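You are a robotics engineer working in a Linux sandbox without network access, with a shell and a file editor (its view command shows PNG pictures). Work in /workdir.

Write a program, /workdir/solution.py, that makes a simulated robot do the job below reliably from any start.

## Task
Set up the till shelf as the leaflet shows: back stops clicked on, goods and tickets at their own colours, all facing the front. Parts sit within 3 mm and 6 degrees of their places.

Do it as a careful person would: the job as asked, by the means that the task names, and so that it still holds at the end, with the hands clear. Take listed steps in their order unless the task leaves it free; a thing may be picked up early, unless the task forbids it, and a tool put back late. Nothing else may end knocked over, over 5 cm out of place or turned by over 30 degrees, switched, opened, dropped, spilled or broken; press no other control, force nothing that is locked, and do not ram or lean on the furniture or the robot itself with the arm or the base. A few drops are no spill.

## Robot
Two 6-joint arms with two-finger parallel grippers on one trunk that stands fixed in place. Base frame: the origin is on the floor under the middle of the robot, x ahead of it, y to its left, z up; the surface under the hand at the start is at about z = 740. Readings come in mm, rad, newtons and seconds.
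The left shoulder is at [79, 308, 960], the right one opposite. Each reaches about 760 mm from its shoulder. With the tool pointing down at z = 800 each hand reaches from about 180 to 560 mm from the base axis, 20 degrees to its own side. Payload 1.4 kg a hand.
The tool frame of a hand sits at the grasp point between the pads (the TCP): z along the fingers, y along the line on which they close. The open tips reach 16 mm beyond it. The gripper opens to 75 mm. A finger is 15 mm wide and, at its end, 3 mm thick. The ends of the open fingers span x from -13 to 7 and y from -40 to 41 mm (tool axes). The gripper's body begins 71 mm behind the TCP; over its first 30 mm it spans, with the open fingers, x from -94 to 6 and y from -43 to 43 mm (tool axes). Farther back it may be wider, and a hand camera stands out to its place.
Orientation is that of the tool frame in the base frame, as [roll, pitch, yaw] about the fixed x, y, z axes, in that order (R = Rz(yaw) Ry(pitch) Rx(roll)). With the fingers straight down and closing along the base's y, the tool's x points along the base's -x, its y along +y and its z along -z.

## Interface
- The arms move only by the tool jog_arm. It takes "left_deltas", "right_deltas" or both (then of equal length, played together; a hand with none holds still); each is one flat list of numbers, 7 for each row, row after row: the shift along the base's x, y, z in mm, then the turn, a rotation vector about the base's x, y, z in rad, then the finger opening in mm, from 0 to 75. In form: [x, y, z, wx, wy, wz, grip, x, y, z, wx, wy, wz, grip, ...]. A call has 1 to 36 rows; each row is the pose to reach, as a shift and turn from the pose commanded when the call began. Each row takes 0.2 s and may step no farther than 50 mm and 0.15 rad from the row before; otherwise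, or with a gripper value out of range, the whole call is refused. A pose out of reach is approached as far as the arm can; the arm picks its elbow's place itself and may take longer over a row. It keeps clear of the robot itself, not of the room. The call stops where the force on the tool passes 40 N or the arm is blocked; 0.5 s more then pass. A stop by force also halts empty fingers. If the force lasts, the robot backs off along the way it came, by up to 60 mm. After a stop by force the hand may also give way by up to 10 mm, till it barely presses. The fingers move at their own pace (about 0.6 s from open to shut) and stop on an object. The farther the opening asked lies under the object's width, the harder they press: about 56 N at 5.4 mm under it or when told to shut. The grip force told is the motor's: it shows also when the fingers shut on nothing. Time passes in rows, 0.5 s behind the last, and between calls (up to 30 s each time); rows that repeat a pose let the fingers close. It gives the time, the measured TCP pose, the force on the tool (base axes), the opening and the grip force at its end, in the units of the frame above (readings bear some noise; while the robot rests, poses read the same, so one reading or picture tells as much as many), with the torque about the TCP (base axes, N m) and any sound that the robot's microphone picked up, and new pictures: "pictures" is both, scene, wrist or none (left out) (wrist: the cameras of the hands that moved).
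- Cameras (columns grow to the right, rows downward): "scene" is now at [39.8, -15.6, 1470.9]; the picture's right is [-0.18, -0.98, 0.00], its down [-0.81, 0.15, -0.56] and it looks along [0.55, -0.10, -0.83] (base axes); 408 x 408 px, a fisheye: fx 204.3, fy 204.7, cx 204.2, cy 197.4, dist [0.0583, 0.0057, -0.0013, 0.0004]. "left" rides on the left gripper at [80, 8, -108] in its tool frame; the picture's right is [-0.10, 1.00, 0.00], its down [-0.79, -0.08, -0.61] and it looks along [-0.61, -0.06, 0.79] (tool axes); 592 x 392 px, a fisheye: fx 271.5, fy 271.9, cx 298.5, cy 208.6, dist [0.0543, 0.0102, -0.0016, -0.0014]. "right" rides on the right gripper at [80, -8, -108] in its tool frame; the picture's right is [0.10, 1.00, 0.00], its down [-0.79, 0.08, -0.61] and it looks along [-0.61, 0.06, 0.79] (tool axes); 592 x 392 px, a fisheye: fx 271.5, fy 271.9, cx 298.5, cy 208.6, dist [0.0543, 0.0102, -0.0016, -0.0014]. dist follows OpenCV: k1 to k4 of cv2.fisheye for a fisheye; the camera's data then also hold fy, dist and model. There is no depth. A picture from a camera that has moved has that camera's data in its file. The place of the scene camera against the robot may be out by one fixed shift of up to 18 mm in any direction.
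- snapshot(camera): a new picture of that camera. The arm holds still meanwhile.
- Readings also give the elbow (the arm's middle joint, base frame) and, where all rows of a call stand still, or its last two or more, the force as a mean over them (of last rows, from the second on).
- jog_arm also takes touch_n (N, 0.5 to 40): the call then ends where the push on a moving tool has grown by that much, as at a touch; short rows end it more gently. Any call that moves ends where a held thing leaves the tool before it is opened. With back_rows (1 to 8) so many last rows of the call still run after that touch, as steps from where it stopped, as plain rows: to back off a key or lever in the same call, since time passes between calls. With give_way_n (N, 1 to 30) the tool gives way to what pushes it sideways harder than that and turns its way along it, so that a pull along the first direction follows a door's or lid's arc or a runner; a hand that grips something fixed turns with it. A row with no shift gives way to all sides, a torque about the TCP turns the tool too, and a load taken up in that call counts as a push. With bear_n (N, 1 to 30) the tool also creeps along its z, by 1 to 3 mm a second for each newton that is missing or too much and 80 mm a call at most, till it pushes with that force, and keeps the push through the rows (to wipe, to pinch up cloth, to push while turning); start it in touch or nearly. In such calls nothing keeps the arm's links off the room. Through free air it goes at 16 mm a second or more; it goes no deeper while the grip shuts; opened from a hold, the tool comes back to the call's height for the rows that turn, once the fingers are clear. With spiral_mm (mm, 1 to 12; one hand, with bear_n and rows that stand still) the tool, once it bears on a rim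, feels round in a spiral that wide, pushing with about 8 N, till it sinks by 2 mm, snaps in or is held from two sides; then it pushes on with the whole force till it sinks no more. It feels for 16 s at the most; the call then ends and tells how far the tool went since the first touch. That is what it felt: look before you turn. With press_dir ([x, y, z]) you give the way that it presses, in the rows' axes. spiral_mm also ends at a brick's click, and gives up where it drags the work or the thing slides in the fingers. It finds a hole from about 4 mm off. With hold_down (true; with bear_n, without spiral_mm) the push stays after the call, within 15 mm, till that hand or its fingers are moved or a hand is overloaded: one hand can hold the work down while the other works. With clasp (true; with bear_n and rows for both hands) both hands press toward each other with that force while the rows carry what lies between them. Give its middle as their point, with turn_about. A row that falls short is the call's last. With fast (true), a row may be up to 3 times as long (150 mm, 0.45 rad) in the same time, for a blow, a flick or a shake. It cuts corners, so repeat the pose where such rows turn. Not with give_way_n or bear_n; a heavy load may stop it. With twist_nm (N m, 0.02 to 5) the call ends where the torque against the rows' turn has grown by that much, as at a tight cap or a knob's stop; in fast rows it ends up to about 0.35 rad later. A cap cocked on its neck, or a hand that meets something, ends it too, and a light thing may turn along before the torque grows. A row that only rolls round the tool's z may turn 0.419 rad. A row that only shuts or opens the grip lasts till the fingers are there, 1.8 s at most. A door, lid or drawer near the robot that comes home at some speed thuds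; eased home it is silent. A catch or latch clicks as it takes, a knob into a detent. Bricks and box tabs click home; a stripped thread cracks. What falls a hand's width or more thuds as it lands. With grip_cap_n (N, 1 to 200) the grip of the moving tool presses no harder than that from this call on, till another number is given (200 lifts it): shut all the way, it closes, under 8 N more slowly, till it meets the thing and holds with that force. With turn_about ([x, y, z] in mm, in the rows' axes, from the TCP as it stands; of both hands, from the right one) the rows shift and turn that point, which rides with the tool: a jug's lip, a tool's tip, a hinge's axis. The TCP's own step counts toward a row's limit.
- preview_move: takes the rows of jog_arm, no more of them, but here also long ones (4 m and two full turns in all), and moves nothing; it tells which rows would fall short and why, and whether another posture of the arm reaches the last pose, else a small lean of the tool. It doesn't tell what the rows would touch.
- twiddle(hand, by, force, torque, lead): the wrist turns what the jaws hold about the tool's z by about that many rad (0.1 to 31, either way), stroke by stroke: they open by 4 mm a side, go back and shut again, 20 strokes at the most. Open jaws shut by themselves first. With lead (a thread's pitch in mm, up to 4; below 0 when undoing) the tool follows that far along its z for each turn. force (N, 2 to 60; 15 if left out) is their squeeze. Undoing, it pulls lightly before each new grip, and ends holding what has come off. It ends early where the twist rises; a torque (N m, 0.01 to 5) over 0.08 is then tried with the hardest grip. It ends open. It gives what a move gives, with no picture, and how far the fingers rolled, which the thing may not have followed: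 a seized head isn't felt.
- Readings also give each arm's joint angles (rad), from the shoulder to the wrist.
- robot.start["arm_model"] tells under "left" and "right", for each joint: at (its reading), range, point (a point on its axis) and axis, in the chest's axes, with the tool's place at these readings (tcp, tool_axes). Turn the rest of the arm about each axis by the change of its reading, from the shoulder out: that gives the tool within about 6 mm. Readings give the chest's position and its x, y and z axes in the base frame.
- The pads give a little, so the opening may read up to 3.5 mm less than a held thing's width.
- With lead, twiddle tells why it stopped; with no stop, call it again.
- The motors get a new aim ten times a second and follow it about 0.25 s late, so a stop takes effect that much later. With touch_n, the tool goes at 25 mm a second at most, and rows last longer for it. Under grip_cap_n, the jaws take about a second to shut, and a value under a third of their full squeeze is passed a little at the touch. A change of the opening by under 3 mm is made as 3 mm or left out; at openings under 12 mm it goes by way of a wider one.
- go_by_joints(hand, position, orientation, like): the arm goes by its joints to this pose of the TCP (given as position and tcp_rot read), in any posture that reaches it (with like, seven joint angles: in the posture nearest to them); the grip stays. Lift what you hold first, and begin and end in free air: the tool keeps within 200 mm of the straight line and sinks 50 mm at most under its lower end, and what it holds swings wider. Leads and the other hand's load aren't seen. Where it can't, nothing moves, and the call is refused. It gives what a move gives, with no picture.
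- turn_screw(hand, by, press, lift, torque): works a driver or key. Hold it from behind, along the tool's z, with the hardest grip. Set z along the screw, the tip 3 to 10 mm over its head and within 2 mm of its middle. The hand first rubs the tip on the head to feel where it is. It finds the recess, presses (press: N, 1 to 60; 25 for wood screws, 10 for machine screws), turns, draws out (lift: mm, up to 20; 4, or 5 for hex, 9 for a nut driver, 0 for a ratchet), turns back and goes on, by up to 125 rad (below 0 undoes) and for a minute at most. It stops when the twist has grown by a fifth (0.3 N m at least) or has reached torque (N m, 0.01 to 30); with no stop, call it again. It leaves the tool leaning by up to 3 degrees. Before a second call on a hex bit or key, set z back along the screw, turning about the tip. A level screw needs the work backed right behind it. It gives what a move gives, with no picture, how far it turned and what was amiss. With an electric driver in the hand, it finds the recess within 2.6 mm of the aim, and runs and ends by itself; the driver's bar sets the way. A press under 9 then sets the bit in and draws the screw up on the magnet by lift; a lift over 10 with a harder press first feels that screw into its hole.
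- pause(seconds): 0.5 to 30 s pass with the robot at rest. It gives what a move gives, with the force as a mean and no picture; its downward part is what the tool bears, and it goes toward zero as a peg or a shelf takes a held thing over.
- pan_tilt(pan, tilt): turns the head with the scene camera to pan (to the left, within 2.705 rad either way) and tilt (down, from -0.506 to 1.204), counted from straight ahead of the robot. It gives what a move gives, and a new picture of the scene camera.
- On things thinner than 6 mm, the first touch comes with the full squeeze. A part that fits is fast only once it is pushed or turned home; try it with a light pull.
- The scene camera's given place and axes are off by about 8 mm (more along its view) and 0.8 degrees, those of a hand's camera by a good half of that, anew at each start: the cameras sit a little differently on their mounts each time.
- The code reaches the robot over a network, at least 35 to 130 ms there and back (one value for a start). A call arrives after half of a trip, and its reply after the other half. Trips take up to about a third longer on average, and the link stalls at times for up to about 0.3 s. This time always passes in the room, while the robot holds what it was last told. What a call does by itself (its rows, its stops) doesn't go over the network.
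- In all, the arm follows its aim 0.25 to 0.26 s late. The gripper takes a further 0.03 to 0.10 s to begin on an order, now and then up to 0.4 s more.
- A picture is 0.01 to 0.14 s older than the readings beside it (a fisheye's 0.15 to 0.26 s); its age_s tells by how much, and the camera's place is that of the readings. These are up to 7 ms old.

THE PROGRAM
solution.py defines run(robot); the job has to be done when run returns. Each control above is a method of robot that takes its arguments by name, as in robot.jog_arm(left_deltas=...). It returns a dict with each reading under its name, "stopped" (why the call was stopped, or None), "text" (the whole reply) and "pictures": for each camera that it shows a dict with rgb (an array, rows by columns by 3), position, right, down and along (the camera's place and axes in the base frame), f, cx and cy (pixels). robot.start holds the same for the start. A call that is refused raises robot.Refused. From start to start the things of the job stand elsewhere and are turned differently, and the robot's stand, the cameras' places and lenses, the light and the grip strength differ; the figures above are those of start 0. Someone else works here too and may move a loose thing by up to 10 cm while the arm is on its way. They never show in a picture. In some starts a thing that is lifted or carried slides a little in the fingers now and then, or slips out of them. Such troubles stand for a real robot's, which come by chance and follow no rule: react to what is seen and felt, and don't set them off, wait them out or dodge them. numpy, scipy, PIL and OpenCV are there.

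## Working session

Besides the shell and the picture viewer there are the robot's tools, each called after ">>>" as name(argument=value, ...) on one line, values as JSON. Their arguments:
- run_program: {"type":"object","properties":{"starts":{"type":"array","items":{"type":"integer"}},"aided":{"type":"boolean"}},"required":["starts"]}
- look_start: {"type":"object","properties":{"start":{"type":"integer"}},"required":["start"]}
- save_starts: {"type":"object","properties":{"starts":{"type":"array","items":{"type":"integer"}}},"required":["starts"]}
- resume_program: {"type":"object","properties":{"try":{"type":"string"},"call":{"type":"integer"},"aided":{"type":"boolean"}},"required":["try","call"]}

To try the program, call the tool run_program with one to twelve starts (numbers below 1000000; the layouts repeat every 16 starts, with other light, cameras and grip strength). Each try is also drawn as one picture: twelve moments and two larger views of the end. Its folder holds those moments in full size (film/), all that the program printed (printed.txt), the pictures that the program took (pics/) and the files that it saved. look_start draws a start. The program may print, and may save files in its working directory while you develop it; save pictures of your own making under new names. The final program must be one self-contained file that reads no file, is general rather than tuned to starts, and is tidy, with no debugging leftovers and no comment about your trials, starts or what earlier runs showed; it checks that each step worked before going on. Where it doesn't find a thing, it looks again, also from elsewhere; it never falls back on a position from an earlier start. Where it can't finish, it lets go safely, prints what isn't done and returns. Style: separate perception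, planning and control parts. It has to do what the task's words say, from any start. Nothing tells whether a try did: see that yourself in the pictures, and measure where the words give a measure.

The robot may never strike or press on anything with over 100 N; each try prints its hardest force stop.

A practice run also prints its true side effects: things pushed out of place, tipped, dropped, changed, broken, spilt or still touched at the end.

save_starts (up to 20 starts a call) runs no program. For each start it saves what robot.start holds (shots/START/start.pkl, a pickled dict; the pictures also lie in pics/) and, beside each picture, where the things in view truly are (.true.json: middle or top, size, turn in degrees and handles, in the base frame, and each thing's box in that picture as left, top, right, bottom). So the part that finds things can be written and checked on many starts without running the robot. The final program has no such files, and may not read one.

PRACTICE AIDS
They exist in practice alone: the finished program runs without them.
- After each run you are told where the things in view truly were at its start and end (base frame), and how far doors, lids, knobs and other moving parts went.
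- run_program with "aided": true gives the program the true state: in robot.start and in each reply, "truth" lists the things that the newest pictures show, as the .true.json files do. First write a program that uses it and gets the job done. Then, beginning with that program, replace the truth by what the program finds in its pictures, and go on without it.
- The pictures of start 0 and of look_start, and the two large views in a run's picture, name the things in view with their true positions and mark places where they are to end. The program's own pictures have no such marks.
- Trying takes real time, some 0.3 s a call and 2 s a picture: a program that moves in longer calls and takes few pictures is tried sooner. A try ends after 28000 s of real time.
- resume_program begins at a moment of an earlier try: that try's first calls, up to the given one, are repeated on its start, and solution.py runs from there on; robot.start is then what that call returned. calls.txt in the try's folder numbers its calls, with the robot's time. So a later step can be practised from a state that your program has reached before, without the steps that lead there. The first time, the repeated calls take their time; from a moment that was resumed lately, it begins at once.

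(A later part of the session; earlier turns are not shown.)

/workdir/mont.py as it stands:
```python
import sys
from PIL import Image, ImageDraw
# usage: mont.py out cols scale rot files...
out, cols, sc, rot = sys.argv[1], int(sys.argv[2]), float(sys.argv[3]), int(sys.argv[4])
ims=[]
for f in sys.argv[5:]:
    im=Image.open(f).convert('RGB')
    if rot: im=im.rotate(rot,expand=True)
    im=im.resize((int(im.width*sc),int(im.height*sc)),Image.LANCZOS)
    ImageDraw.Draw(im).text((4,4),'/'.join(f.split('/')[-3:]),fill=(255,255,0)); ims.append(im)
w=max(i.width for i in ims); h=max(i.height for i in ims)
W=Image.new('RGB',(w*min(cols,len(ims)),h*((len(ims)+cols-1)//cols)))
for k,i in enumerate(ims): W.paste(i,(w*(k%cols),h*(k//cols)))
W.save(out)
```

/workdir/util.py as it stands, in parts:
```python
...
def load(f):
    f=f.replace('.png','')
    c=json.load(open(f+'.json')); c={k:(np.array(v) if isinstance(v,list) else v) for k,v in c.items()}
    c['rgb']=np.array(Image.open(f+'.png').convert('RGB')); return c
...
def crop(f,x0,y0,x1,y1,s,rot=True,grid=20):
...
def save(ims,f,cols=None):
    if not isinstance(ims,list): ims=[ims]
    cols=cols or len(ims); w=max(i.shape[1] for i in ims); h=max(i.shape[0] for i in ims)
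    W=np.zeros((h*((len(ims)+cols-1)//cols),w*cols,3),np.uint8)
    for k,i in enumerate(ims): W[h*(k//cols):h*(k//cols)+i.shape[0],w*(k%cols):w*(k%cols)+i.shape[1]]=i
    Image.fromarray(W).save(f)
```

View /workdir/tmp/a.png

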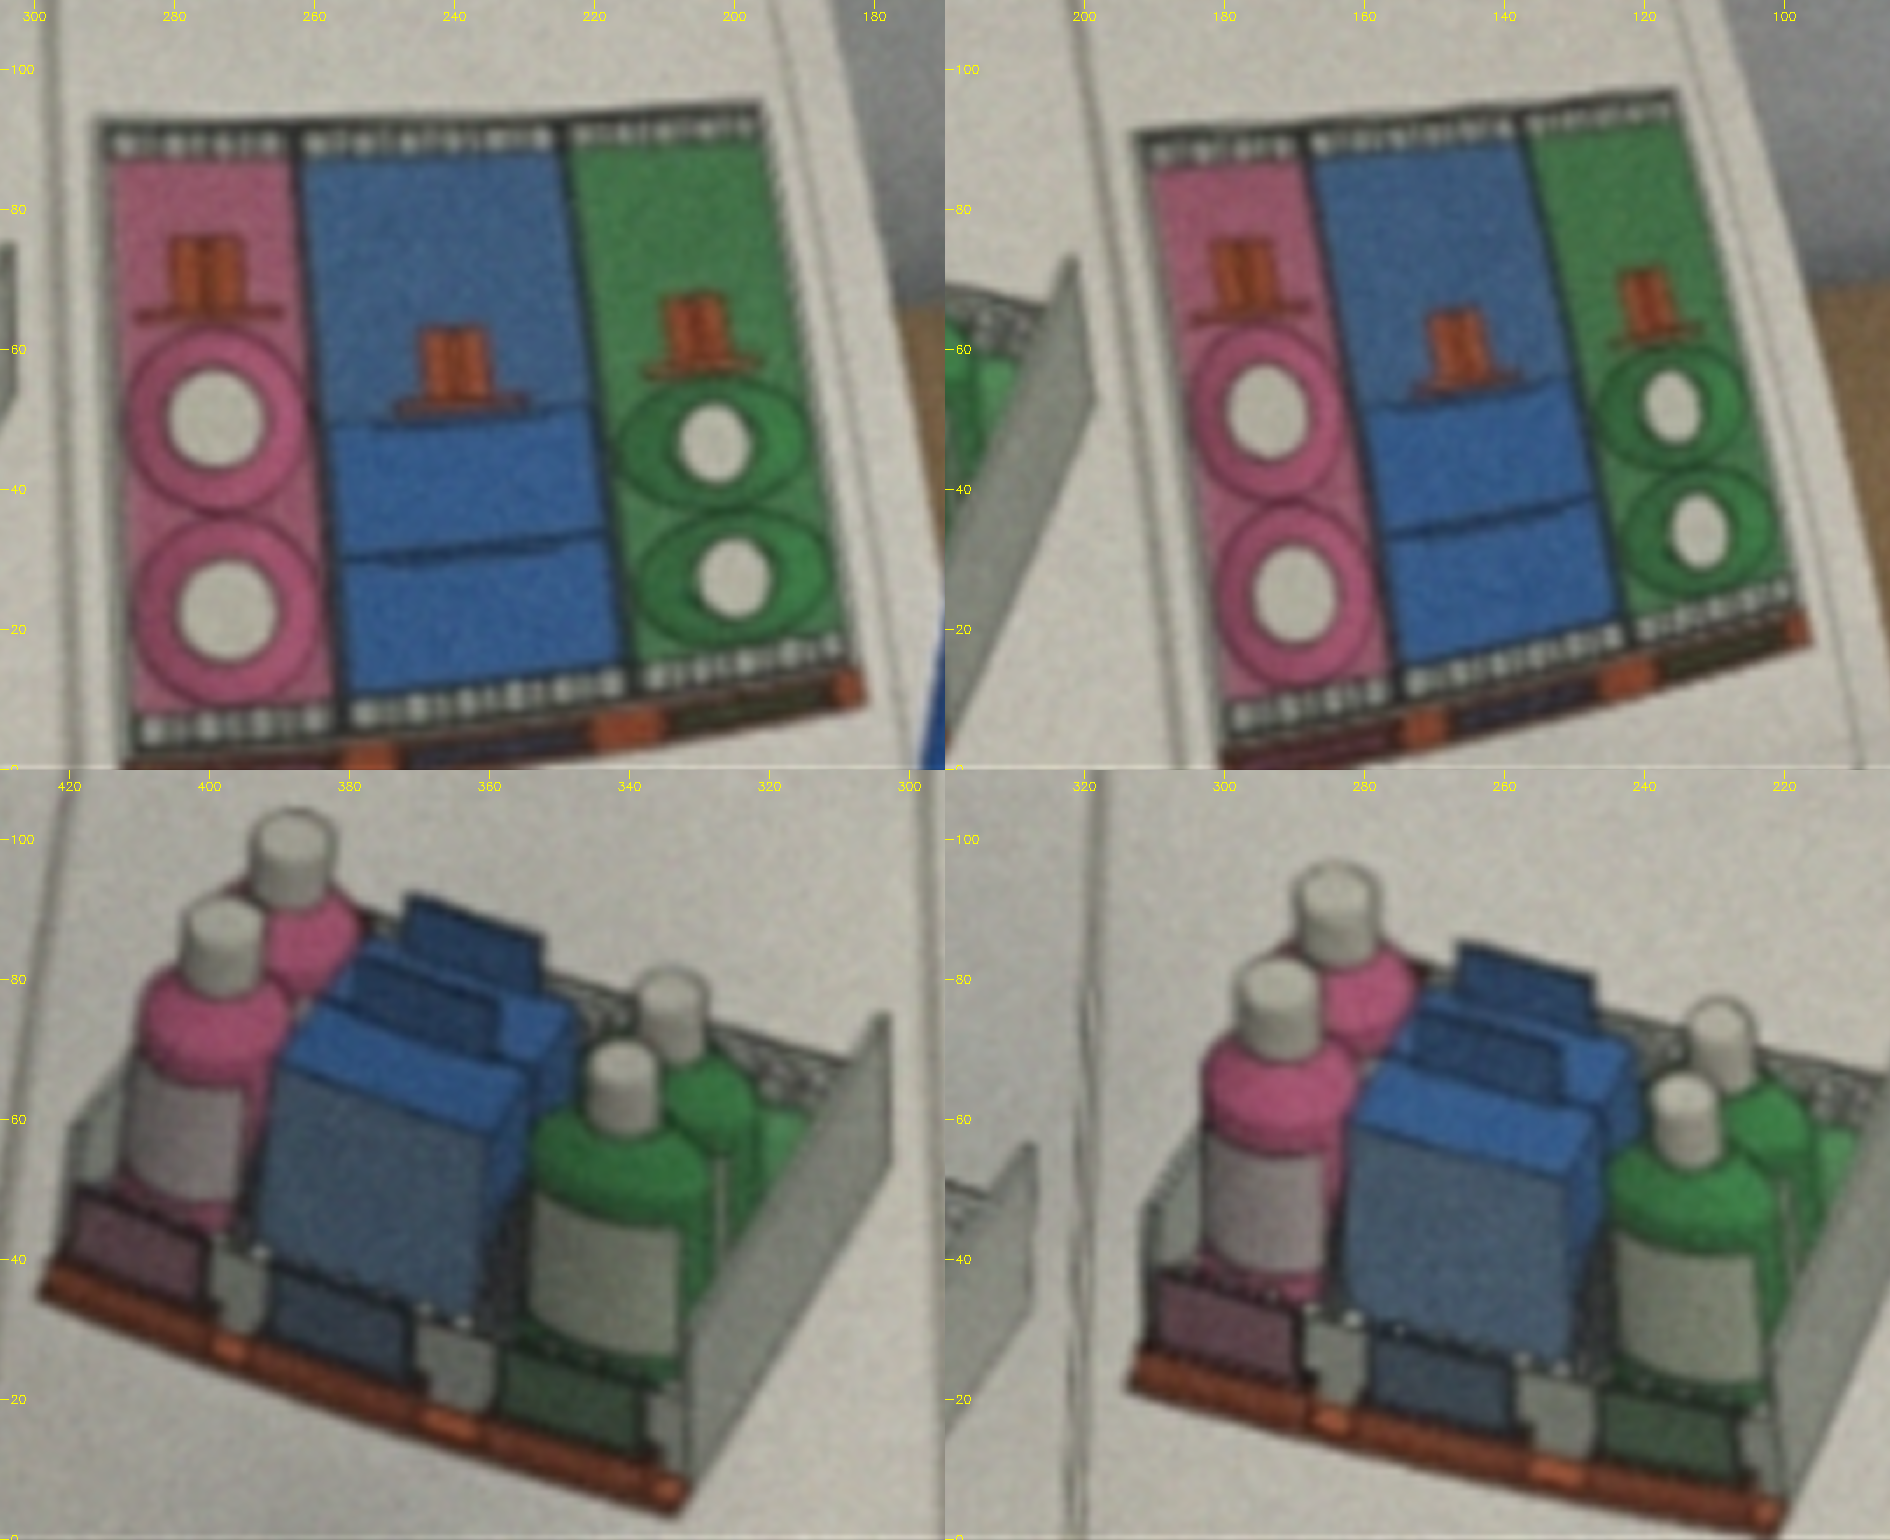

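```bash
cd /workdir/runs/004_start0/pics;  python3 /workdir/mont.py /workdir/tmp/a.png 3 1.05 180 007_right.png 009_right.png 011_right.png 012_right.png 014_right.png 016_right.png 017_right.png 019_right.png 020_right.png 023_right.png 024_right.png 025_right.png
```

```text
(no output)
```

View /workdir/tmp/a.png

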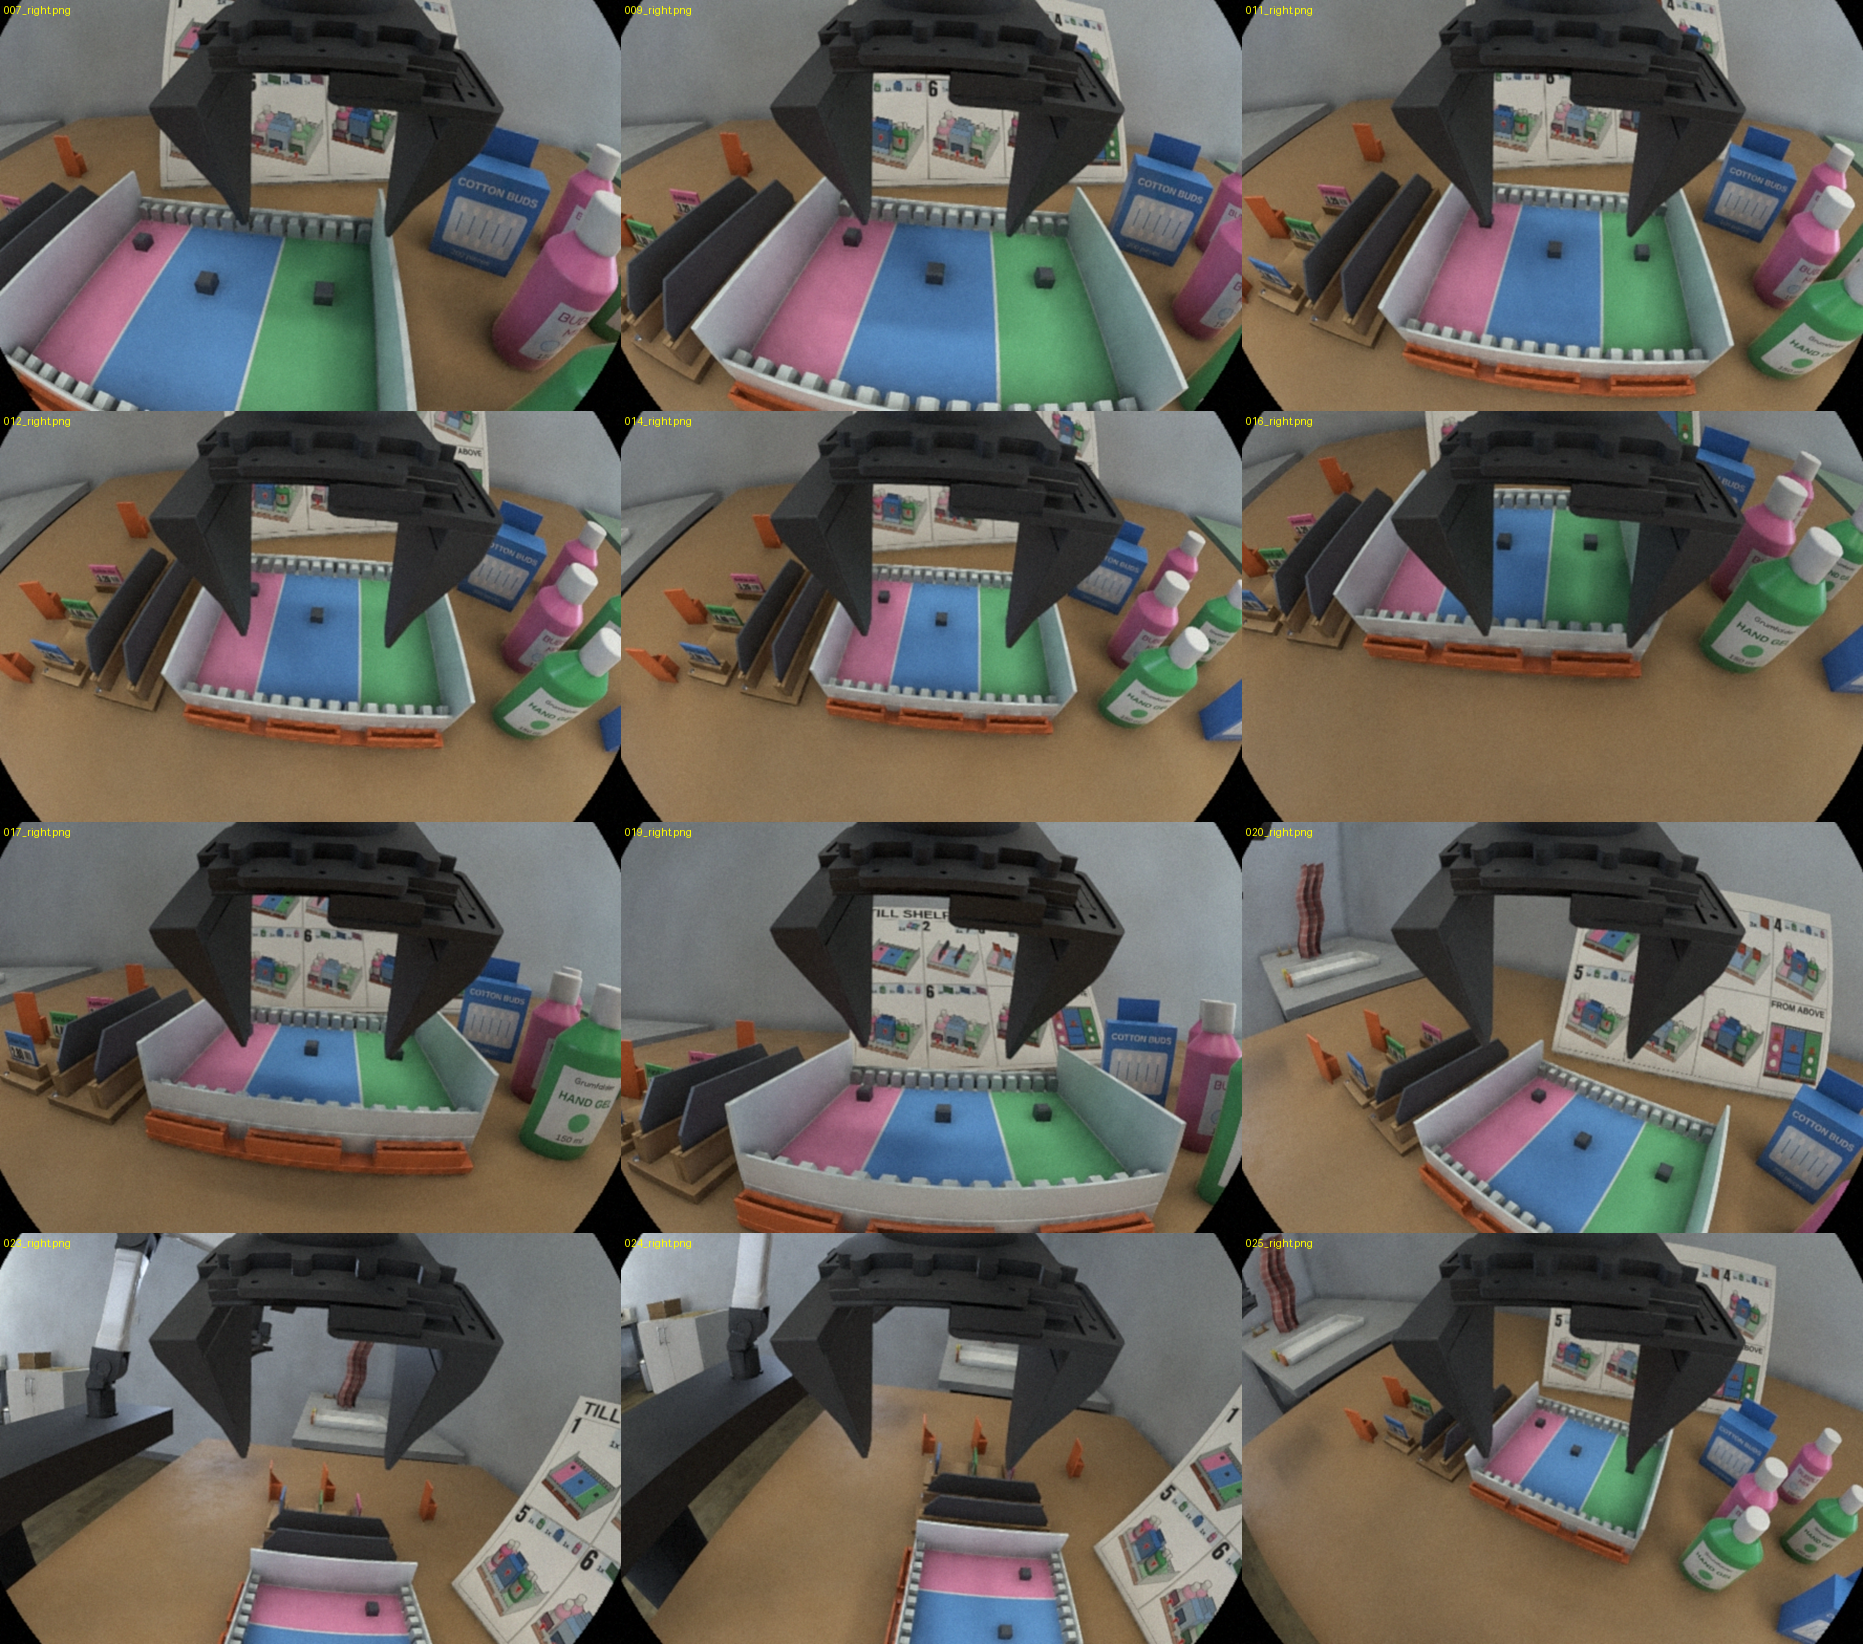

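```bash
cd /workdir/runs/004_start0/pics;  python3 /workdir/mont.py /workdir/tmp/a.png 3 1.05 180 027_right.png 028_right.png 032_right.png 034_right.png 035_right.png 041_left.png 044_left.png 046_left.png 048_left.png 052_left.png 054_left.png 058_left.png
```

```text
(no output)
```

View /workdir/tmp/a.png

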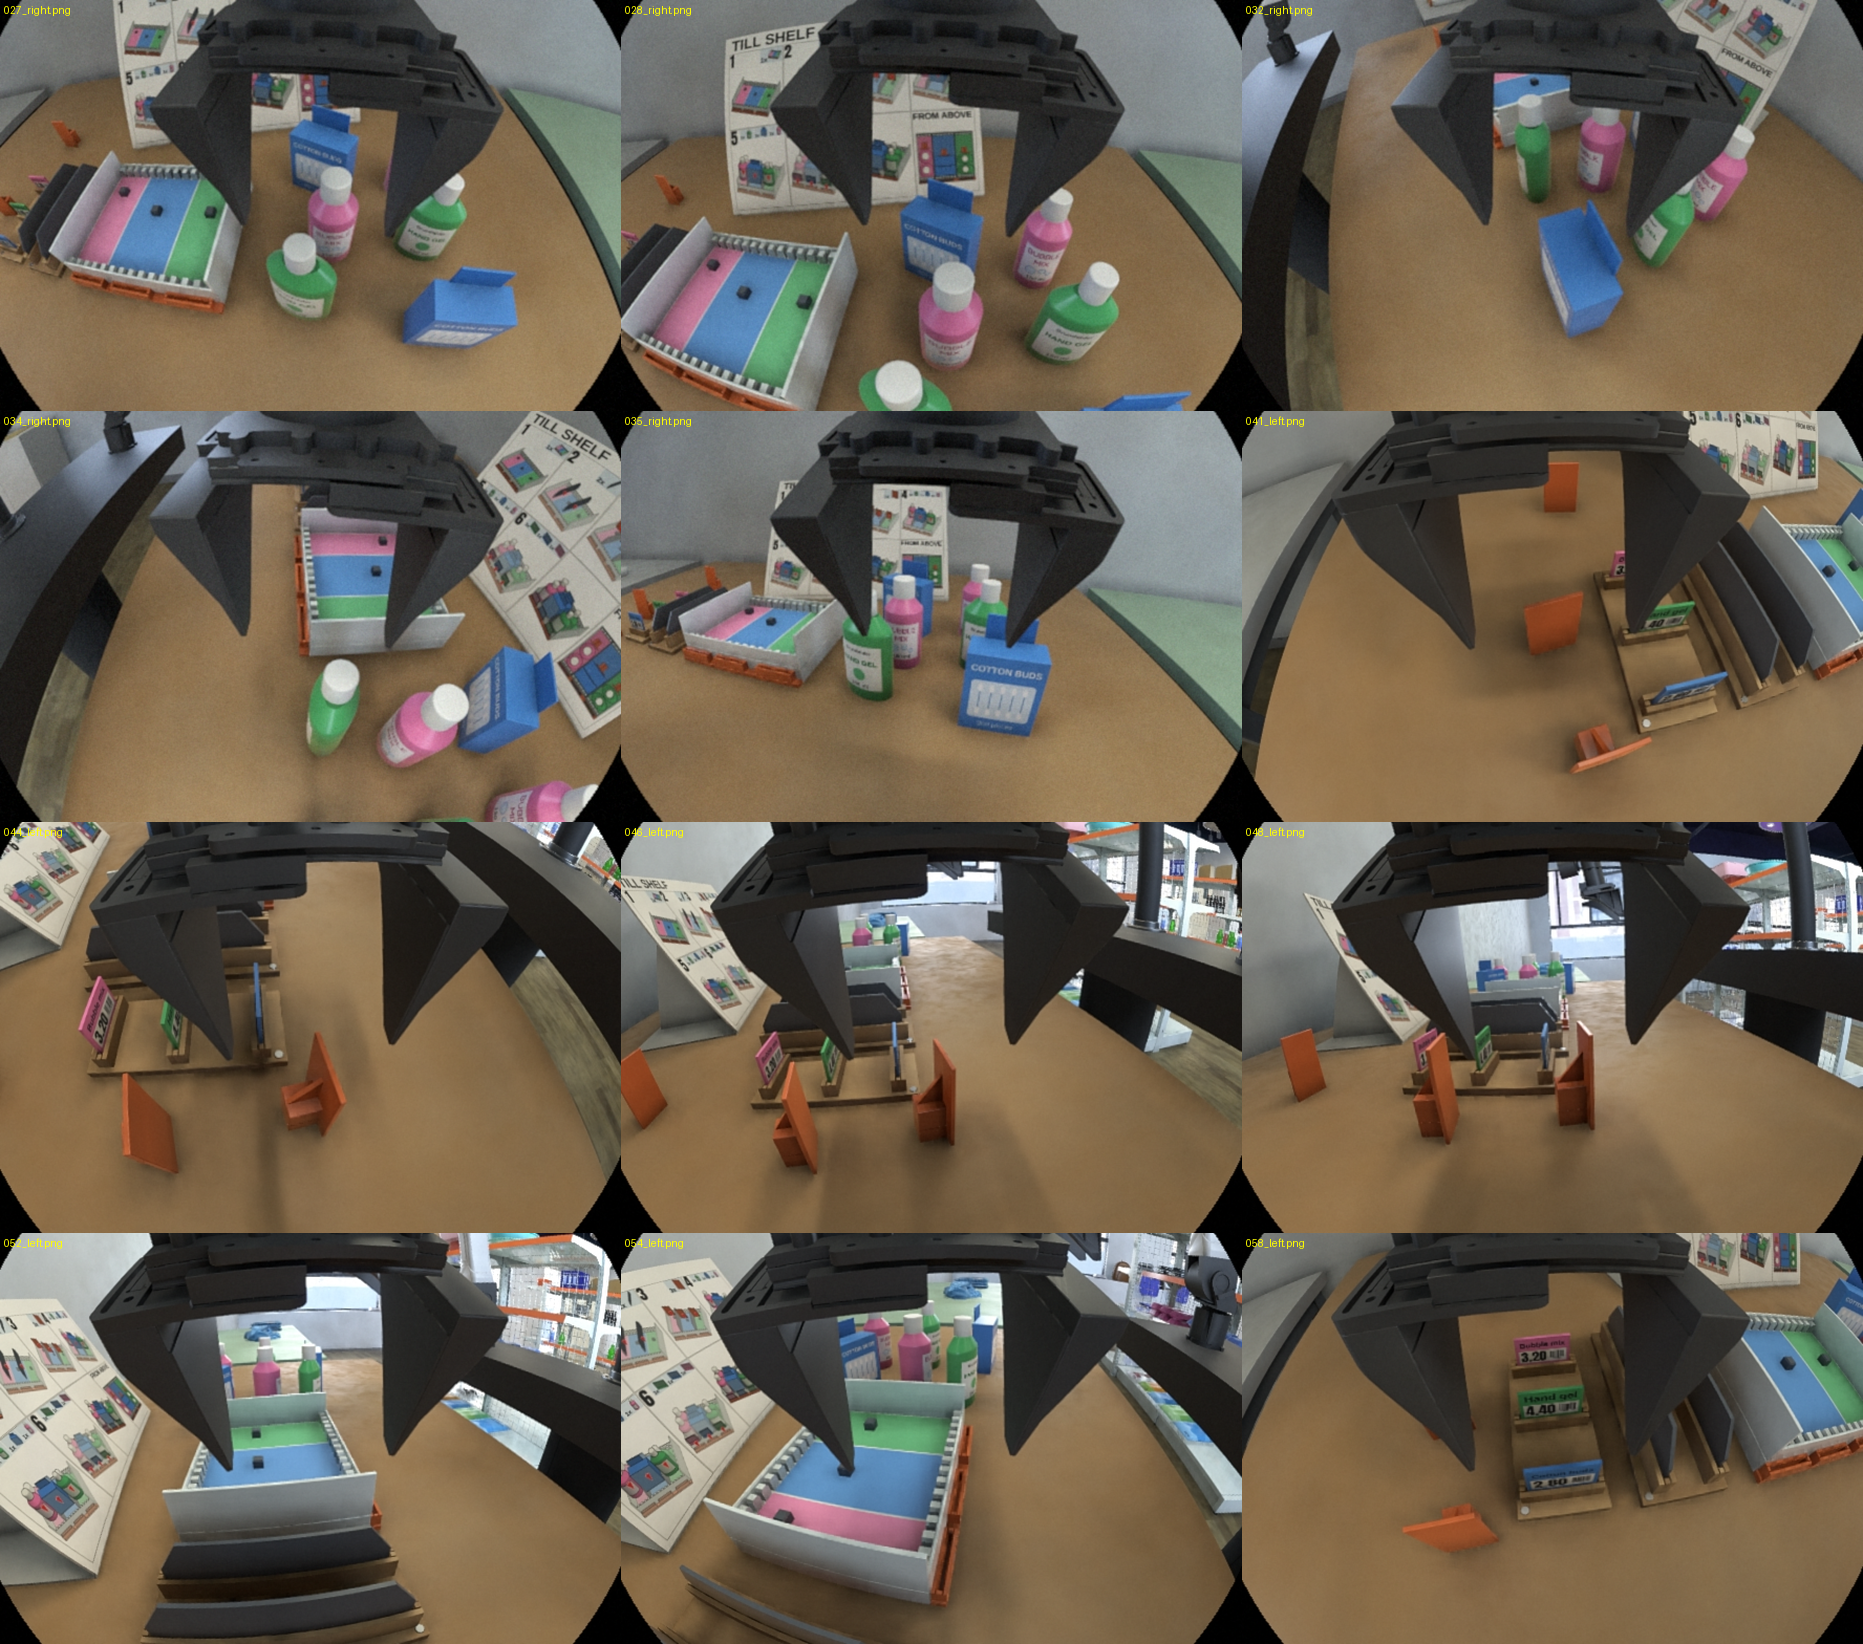

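```bash
cd /workdir; python3 -c "
from util import *
p='runs/004_start0/pics/'
save([crop(p+'009_right.png',330,0,530,125,4.6),crop(p+'007_right.png',210,95,410,220,4.6),crop(p+'017_right.png',290,60,490,185,4.6),crop(p+'054_left.png',230,25,430,150,4.6),crop(p+'011_right.png',270,0,470,125,4.6),crop(p+'044_left.png',240,70,440,195,4.6)],'tmp/a.png',2)"
```

```text
(no output)
```

View /workdir/tmp/a.png

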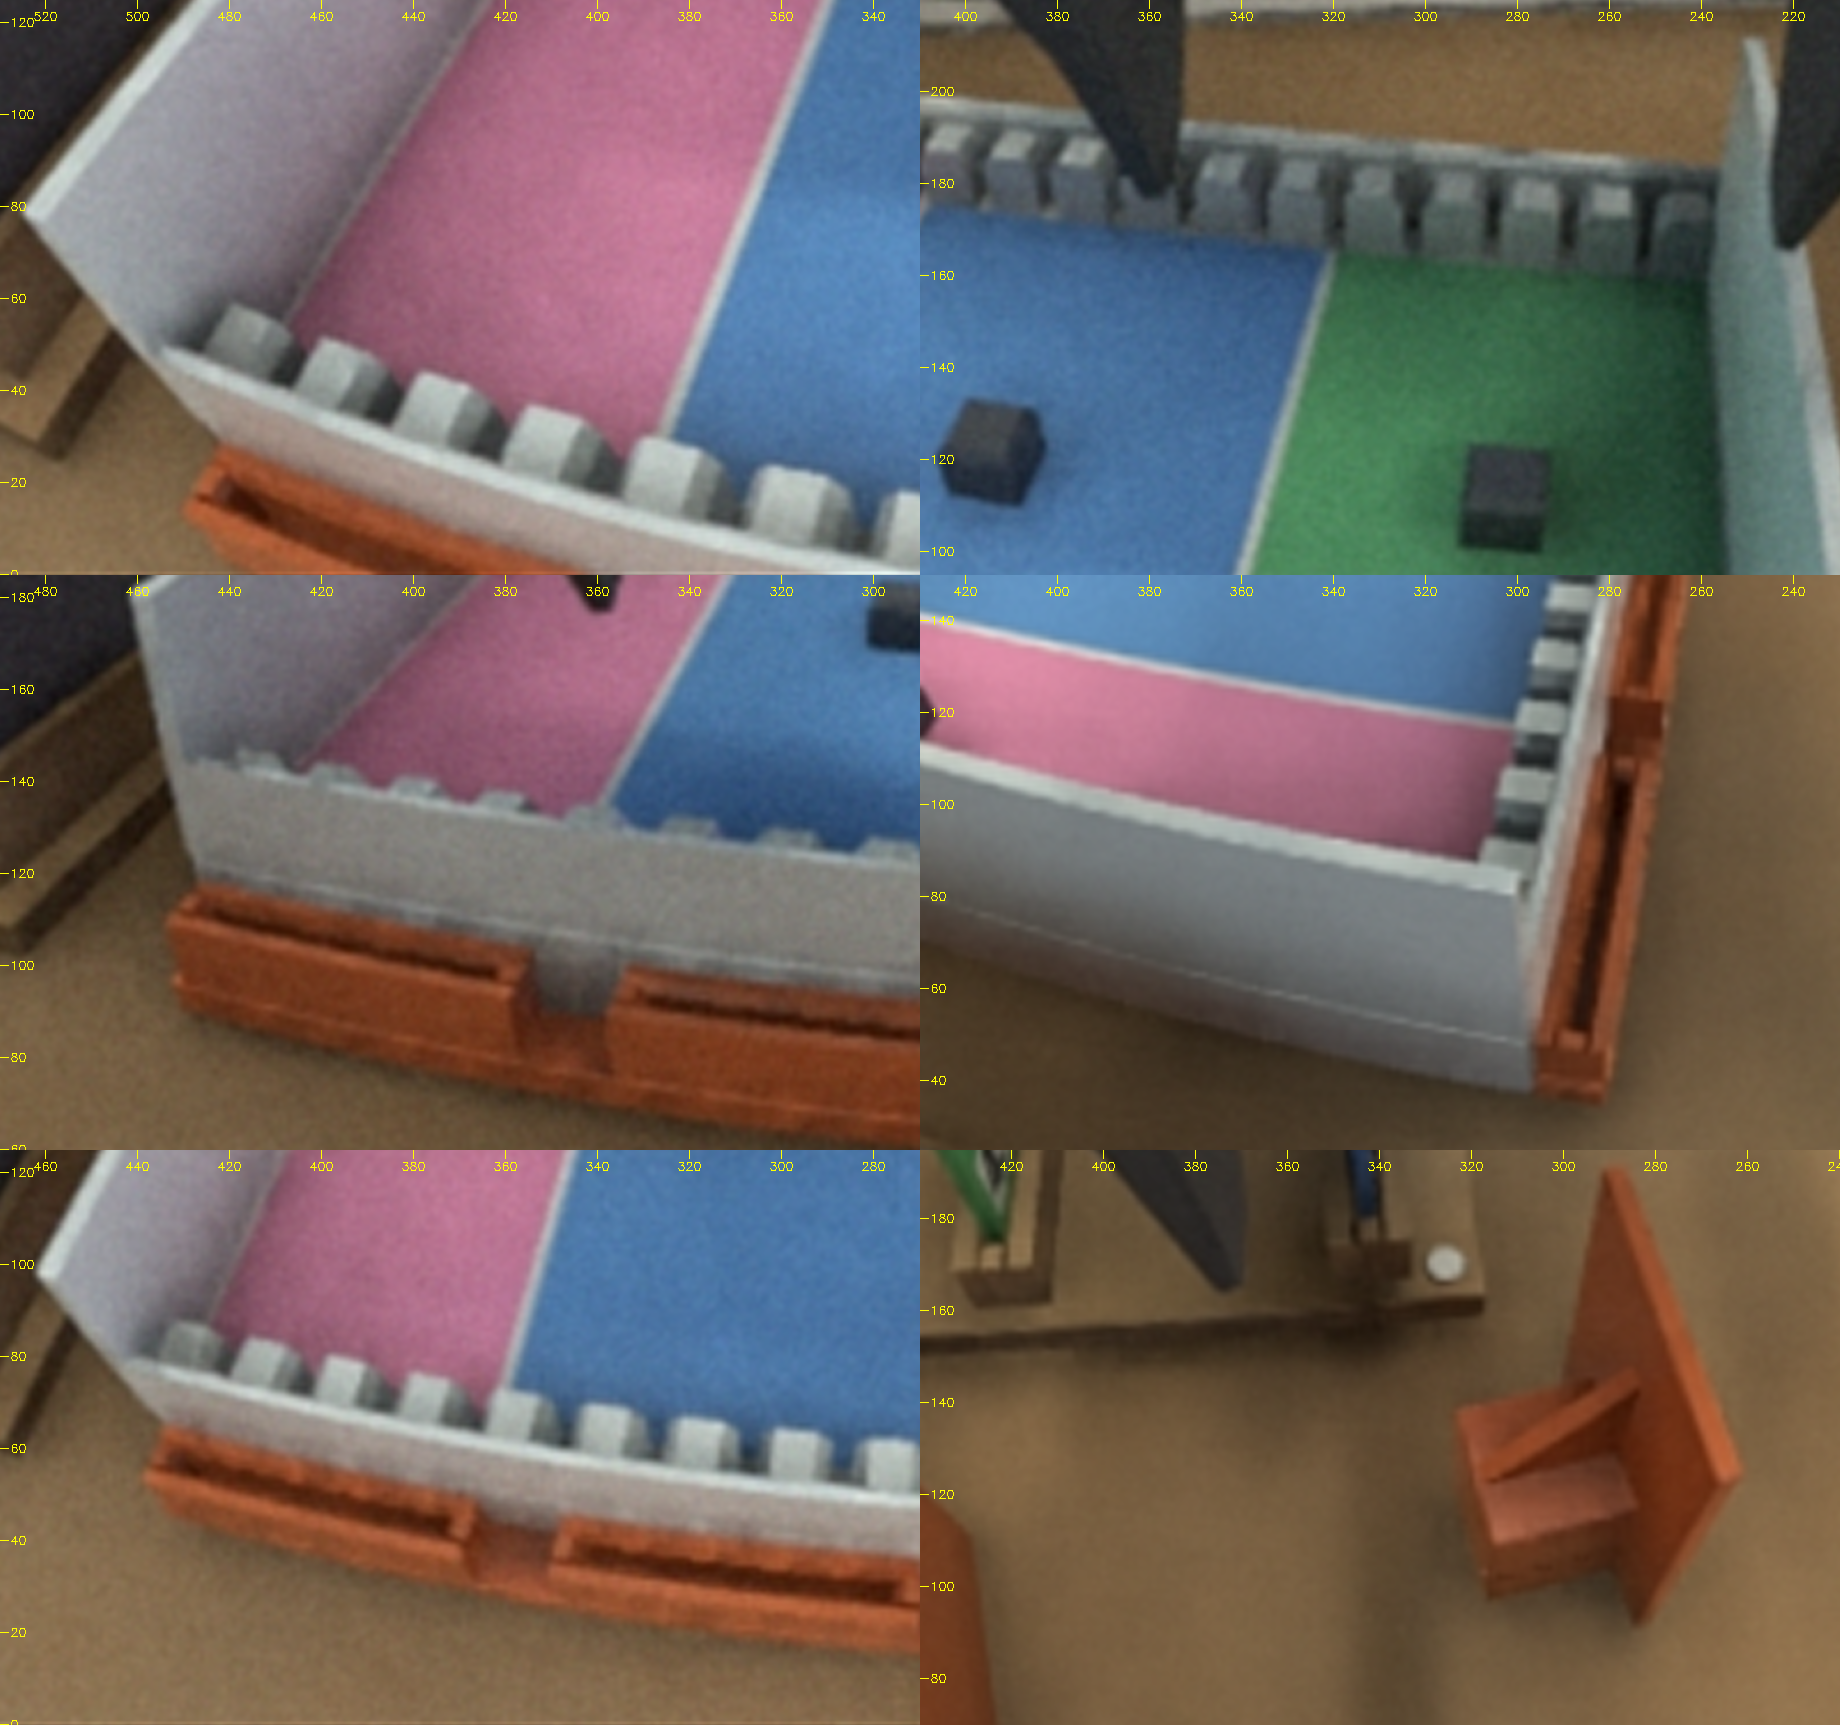

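```bash
cd /workdir
mkdir -p src; cat > src/a_geometry.py <<'E'
"""Sets up the till shelf: dividers, back stops, two rows of goods, price tickets.

Units are mm, rad, N and s. A pose is a 4 x 4 matrix. The parts of this file are
geometry, models of the things, perception, planning, control and the job itself.
"""
import itertools

import cv2
import numpy as np
from scipy.spatial import ConvexHull
from scipy.spatial.transform import Rotation

DEG = np.pi / 180


# ======================================================================================
# Geometry
# ======================================================================================

def turn(vector):
    return Rotation.from_rotvec(np.asarray(vector, float)).as_matrix()


def turn_vector(matrix):
    return Rotation.from_matrix(matrix[:3, :3]).as_rotvec()


def pose(position=(0, 0, 0), rotation=None):
    result = np.eye(4)
    result[:3, 3] = position
    if rotation is not None:
        result[:3, :3] = rotation
    return result


def upright(x, y, z, yaw=0.0):
    return pose((x, y, z), turn((0, 0, yaw)))


def inverse(frame):
    return pose(-frame[:3, :3].T @ frame[:3, 3], frame[:3, :3].T)


def apply(frame, points):
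    return np.asarray(points, float) @ frame[:3, :3].T + frame[:3, 3]


def shifted(frame, shift):
    return pose(frame[:3, 3] + shift, frame[:3, :3])


def nudged(frame, twist):
    """The frame shifted by twist[:3] and turned about its origin by twist[3:], in outer axes."""
    return pose(frame[:3, 3] + twist[:3], turn(twist[3:]) @ frame[:3, :3])


def difference(frame, reference):
    """The twist that nudges the reference onto the frame."""
    return np.r_[frame[:3, 3] - reference[:3, 3], turn_vector(frame[:3, :3] @ reference[:3, :3].T)]


def yaw_of(frame):
    return np.arctan2(frame[1, 0] - frame[0, 1], frame[0, 0] + frame[1, 1])


def lean_of(frame):
    return np.arccos(np.clip(frame[2, 2], -1, 1))


def norm(vector):
    return float(np.linalg.norm(vector))


def unit(vectors):
    return vectors / np.maximum(np.linalg.norm(vectors, axis=-1, keepdims=True), 1e-12)


class Solid:
    """A convex solid of one colour. Its outline is used for fitting if it is traced."""

    def __init__(self, points, colour, traced=True):
        self.points, self.colour, self.traced = np.asarray(points, float), colour, traced
        hull = ConvexHull(self.points)
        scaled = hull.equations * [1, 1, 1, 0.02]
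        face = np.argmax(np.abs(scaled[:, None] - scaled[None]).max(2) < 1e-4, 1)
        firsts, face = np.unique(face, return_inverse=True)
        self.normals, self.offsets = hull.equations[firsts, :3], hull.equations[firsts, 3]
        self.edges = np.array([(*np.delete(hull.simplices[i], k), face[i], face[j])
                               for i, row in enumerate(hull.neighbors) for k, j in enumerate(row)
                               if face[i] < face[j]])
        self.low, self.high = self.points.min(0), self.points.max(0)


class Model:
    """A rigid thing made of convex solids."""

    def __init__(self, solids):
        self.solids = solids
        self.low = np.array([s.low for s in solids])
        self.high = np.array([s.high for s in solids])
        self.colours = np.array([s.colour for s in solids])
        self.points = np.vstack([s.points for s in solids])
        self.normals = np.vstack([s.normals for s in solids])
        self.offsets = np.concatenate([s.offsets for s in solids])
        first_point = np.cumsum([0] + [len(s.points) for s in solids])
        self.first_face = np.cumsum([0] + [len(s.offsets) for s in solids])
        self.edges = np.vstack([np.c_[s.edges[:, :2] + first_point[i], s.edges[:, 2:] + self.first_face[i],
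                                      np.full(len(s.edges), i)] for i, s in enumerate(solids)])
        self.edges = self.edges[np.array([s.traced for s in solids])[self.edges[:, 4]]]
        self.sharp = np.sum(self.normals[self.edges[:, 2]] * self.normals[self.edges[:, 3]], 1) < np.cos(35 * DEG)
        self.centre = (self.low.min(0) + self.high.max(0)) / 2
        self.radius = np.linalg.norm(self.points - self.centre, axis=1).max()

    def cast(self, origin, rays):
        """For each ray from the origin: how far it runs, and the solid and face that it meets."""
        depth, solid, face = np.full(len(rays), np.inf), np.full(len(rays), -1), np.full(len(rays), -1)
        to_centre = self.centre - origin
        near = np.flatnonzero(to_centre @ to_centre - np.maximum(rays @ to_centre, 0) ** 2 < self.radius ** 2)
        if not len(near):
            return depth, solid, face
        slope = (1 / np.where(np.abs(rays[near]) < 1e-9, 1e-9, rays[near])).astype(np.float32).T[:, None, :]
        a = (self.low - 0.01 - origin).astype(np.float32).T[:, :, None] * slope
        b = (self.high + 0.01 - origin).astype(np.float32).T[:, :, None] * slope
        boxed = np.maximum(np.minimum(a, b).max(0), 0) < np.maximum(a, b).min(0)
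        for i in np.flatnonzero(boxed.any(1)):
            chosen, body = near[boxed[i]], self.solids[i]
            rate = rays[chosen] @ body.normals.T
            reach = -(body.normals @ origin + body.offsets) / np.where(np.abs(rate) < 1e-12, 1e-12, rate)
            entries = np.where(rate < 0, reach, -np.inf)
            entry = entries.max(1)
            hit = (entry > 0) & (entry < np.where(rate >= 0, reach, np.inf).min(1)) & (entry < depth[chosen])
            depth[chosen[hit]], solid[chosen[hit]] = entry[hit], i
            face[chosen[hit]] = entries[hit].argmax(1) + self.first_face[i]
        return depth, solid, face

    def distance(self, points):
        """How far each point is from the model; below zero inside it."""
        outside = np.maximum(np.maximum(self.low[:, None] - points, points - self.high[:, None]), 0)
        by_planes = np.maximum.reduceat(points @ self.normals.T + self.offsets, self.first_face[:-1], axis=1).T
        by_boxes = np.linalg.norm(outside, axis=2)
        return np.where(by_planes > 0, np.maximum(by_planes, by_boxes), by_planes).min(0)


def block(x, y, z):
    return list(itertools.product(x, y, z))


def ring(half_x, half_y, z, count=28):
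    angles = np.arange(count) * 2 * np.pi / count
    return list(np.c_[half_x * np.cos(angles), half_y * np.sin(angles), np.full(count, z)])


def front_arc(half_x, half_y, half_angle, heights, count=11):
    angles = np.linspace(-half_angle, half_angle, count)
    return [(-half_x * np.cos(a), half_y * np.sin(a), z) for z in heights for a in angles]
E
cat > tmp/colours.py <<'E'
import sys; sys.path.insert(0,'/workdir')
from util import *
c=load('runs/004_start0/pics/011_right'); im=c['rgb'][::-1,::-1].astype(float)
for n,(x,y) in dict(pink=(205,270),blue=(295,280),green=(375,280),wallL=(160,270),wallR=(435,290),front=(300,355),orange=(290,372),table=(100,360),finger=(200,140),divider=(115,250),peg=(298,240),bottleP=(510,260),bottleG=(530,320),box=(470,165),cap=(575,240),leaf=(300,170),wall=(80,70)).items():
    v=im[y-1:y+2,x-1:x+2].mean((0,1)); l=np.log(v+6); print(n,v.round(),'L %.2f a %.2f b %.2f'%(l.mean(),l[0]-l[1],l[2]-l[1]))
for s in range(16):
  for cam in ('left','right','scene'):
    c=load(f'shots/{s}/pics/000_{cam}'); im=c['rgb'].astype(float); l=np.log(cv2.GaussianBlur(im,(0,0),1.5)+6); a=l[...,0]-l[...,1]; b=l[...,2]-l[...,1]
    m=(a>.1)&(a<.55)&(b<-.2)&(b>-.8)&(l.mean(2)>4.2)
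    print(s,cam,np.median(im[m],0),'%.2f %.2f'%(np.median(a[m]),np.median(b[m])), im[350:380,250:350].mean((0,1)).round() if cam!='scene' else '',end=' | ')
  print()
E
python3 tmp/colours.py
```

```text
pink [179. 112. 139.] L 4.99 a 0.45 b 0.21
blue [ 72. 115. 164.] L 4.76 a -0.44 b 0.34
green [ 97. 167. 117.] L 4.87 a -0.51 b -0.34
wallL [148. 140. 149.] L 5.02 a 0.05 b 0.06
wallR [ 95. 121. 117.] L 4.76 a -0.22 b -0.03
front [150.  81.  52.] L 4.53 a 0.58 b -0.41
orange [136.  82.  53.] L 4.50 a 0.49 b -0.40
table [136. 111.  81.] L 4.73 a 0.19 b -0.29
finger [41. 39. 38.] L 3.81 a 0.03 b -0.02
divider [48. 46. 48.] L 3.98 a 0.04 b 0.04
peg [46. 53. 60.] L 4.07 a -0.13 b 0.12
bottleP [103.  55.  79.] L 4.42 a 0.58 b 0.32
bottleG [151. 155. 154.] L 5.07 a -0.02 b -0.01
box [ 80.  99. 124.] L 4.66 a -0.19 b 0.21
cap [48. 84. 52.] L 4.18 a -0.51 b -0.45
leaf [130. 103.  71.] L 4.65 a 0.22 b -0.35
wall [111. 113. 111.] L 4.77 a -0.02 b -0.01
0 left [136. 109.  74.] 0.21 -0.35 [40. 40. 38.] | 0 right [133. 108.  77.] 0.19 -0.32 [36. 38. 39.] | 0 scene [139. 112.  78.] 0.20 -0.34  | 
1 left [183. 145. 103.] 0.23 -0.32 [42. 41. 40.] | 1 right [173. 141. 103.] 0.20 -0.30 [62. 61. 61.] | 1 scene [164. 131.  96.] 0.21 -0.30  | 
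2 left [219. 178. 135.] 0.20 -0.25 [46. 46. 49.] | 2 right [217. 177. 134.] 0.20 -0.26 [55. 55. 59.] | 2 scene [217. 178. 134.] 0.19 -0.26  | 
3 left [136. 109.  78.] 0.21 -0.32 [27. 28. 30.] | 3 right [129. 102.  72.] 0.22 -0.32 [32. 32. 34.] | 3 scene [141. 111.  76.] 0.23 -0.35  | 
4 left [143. 113.  79.] 0.23 -0.32 [32. 31. 33.] | 4 right [174. 132.  89.] 0.27 -0.36 [40. 37. 38.] | 4 scene [144. 112.  79.] 0.21 -0.32  | 
5 left [170. 135.  88.] 0.22 -0.39 [51. 50. 46.] | 5 right [226. 172. 111.] 0.27 -0.41 [43. 42. 42.] | 5 scene [129. 110.  79.] 0.17 -0.35  | 
6 left [145. 111.  72.] 0.25 -0.40 [27. 26. 24.] | 6 right [165. 125.  81.] 0.26 -0.41 [26. 25. 24.] | 6 scene [114.  90.  63.] 0.22 -0.36  | 
7 left [171. 134.  85.] 0.24 -0.43 [34. 34. 32.] | 7 right [236. 188. 120.] 0.22 -0.42 [44. 44. 40.] | 7 scene [166. 135.  89.] 0.19 -0.39  | 
8 left [133. 108.  79.] 0.20 -0.29 [39. 41. 44.] | 8 right [137. 110.  80.] 0.21 -0.31 [45. 45. 46.] | 8 scene [131. 112.  84.] 0.15 -0.27  | 
9 left [174. 138.  95.] 0.22 -0.36 [53. 55. 56.] | 9 right [178. 134.  89.] 0.28 -0.38 [60. 58. 58.] | 9 scene [150. 113.  78.] 0.25 -0.35  | 
10 left [126. 100.  72.] 0.21 -0.31 [37. 39. 43.] | 10 right [135. 104.  72.] 0.25 -0.34 [47. 45. 46.] | 10 scene [115.  89.  63.] 0.23 -0.32  | 
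11 left [165. 134.  92.] 0.19 -0.35 [34. 35. 34.] | 11 right [157. 126.  86.] 0.21 -0.35 [35. 35. 35.] | 11 scene [143. 112.  78.] 0.23 -0.33  | 
12 left [145. 121.  91.] 0.17 -0.26 [47. 49. 52.] | 12 right [134. 116.  89.] 0.14 -0.24 [40. 44. 49.] | 12 scene [110.  95.  73.] 0.13 -0.25  | 
13 left [146. 112.  77.] 0.25 -0.35 [29. 28. 27.] | 13 right [137. 111.  79.] 0.20 -0.33 [30. 30. 30.] | 13 scene [123.  97.  68.] 0.22 -0.33  | 
14 left [156. 125.  92.] 0.21 -0.29 [37. 37. 39.] | 14 right [139. 120.  91.] 0.15 -0.26 [34. 37. 40.] | 14 scene [149. 120.  89.] 0.20 -0.28  | 
15 left [149. 119.  83.] 0.20 -0.34 [33. 35. 38.] | 15 right [146. 117.  80.] 0.22 -0.35 [38. 38. 38.] | 15 scene [124.  97.  66.] 0.23 -0.34  | 
```

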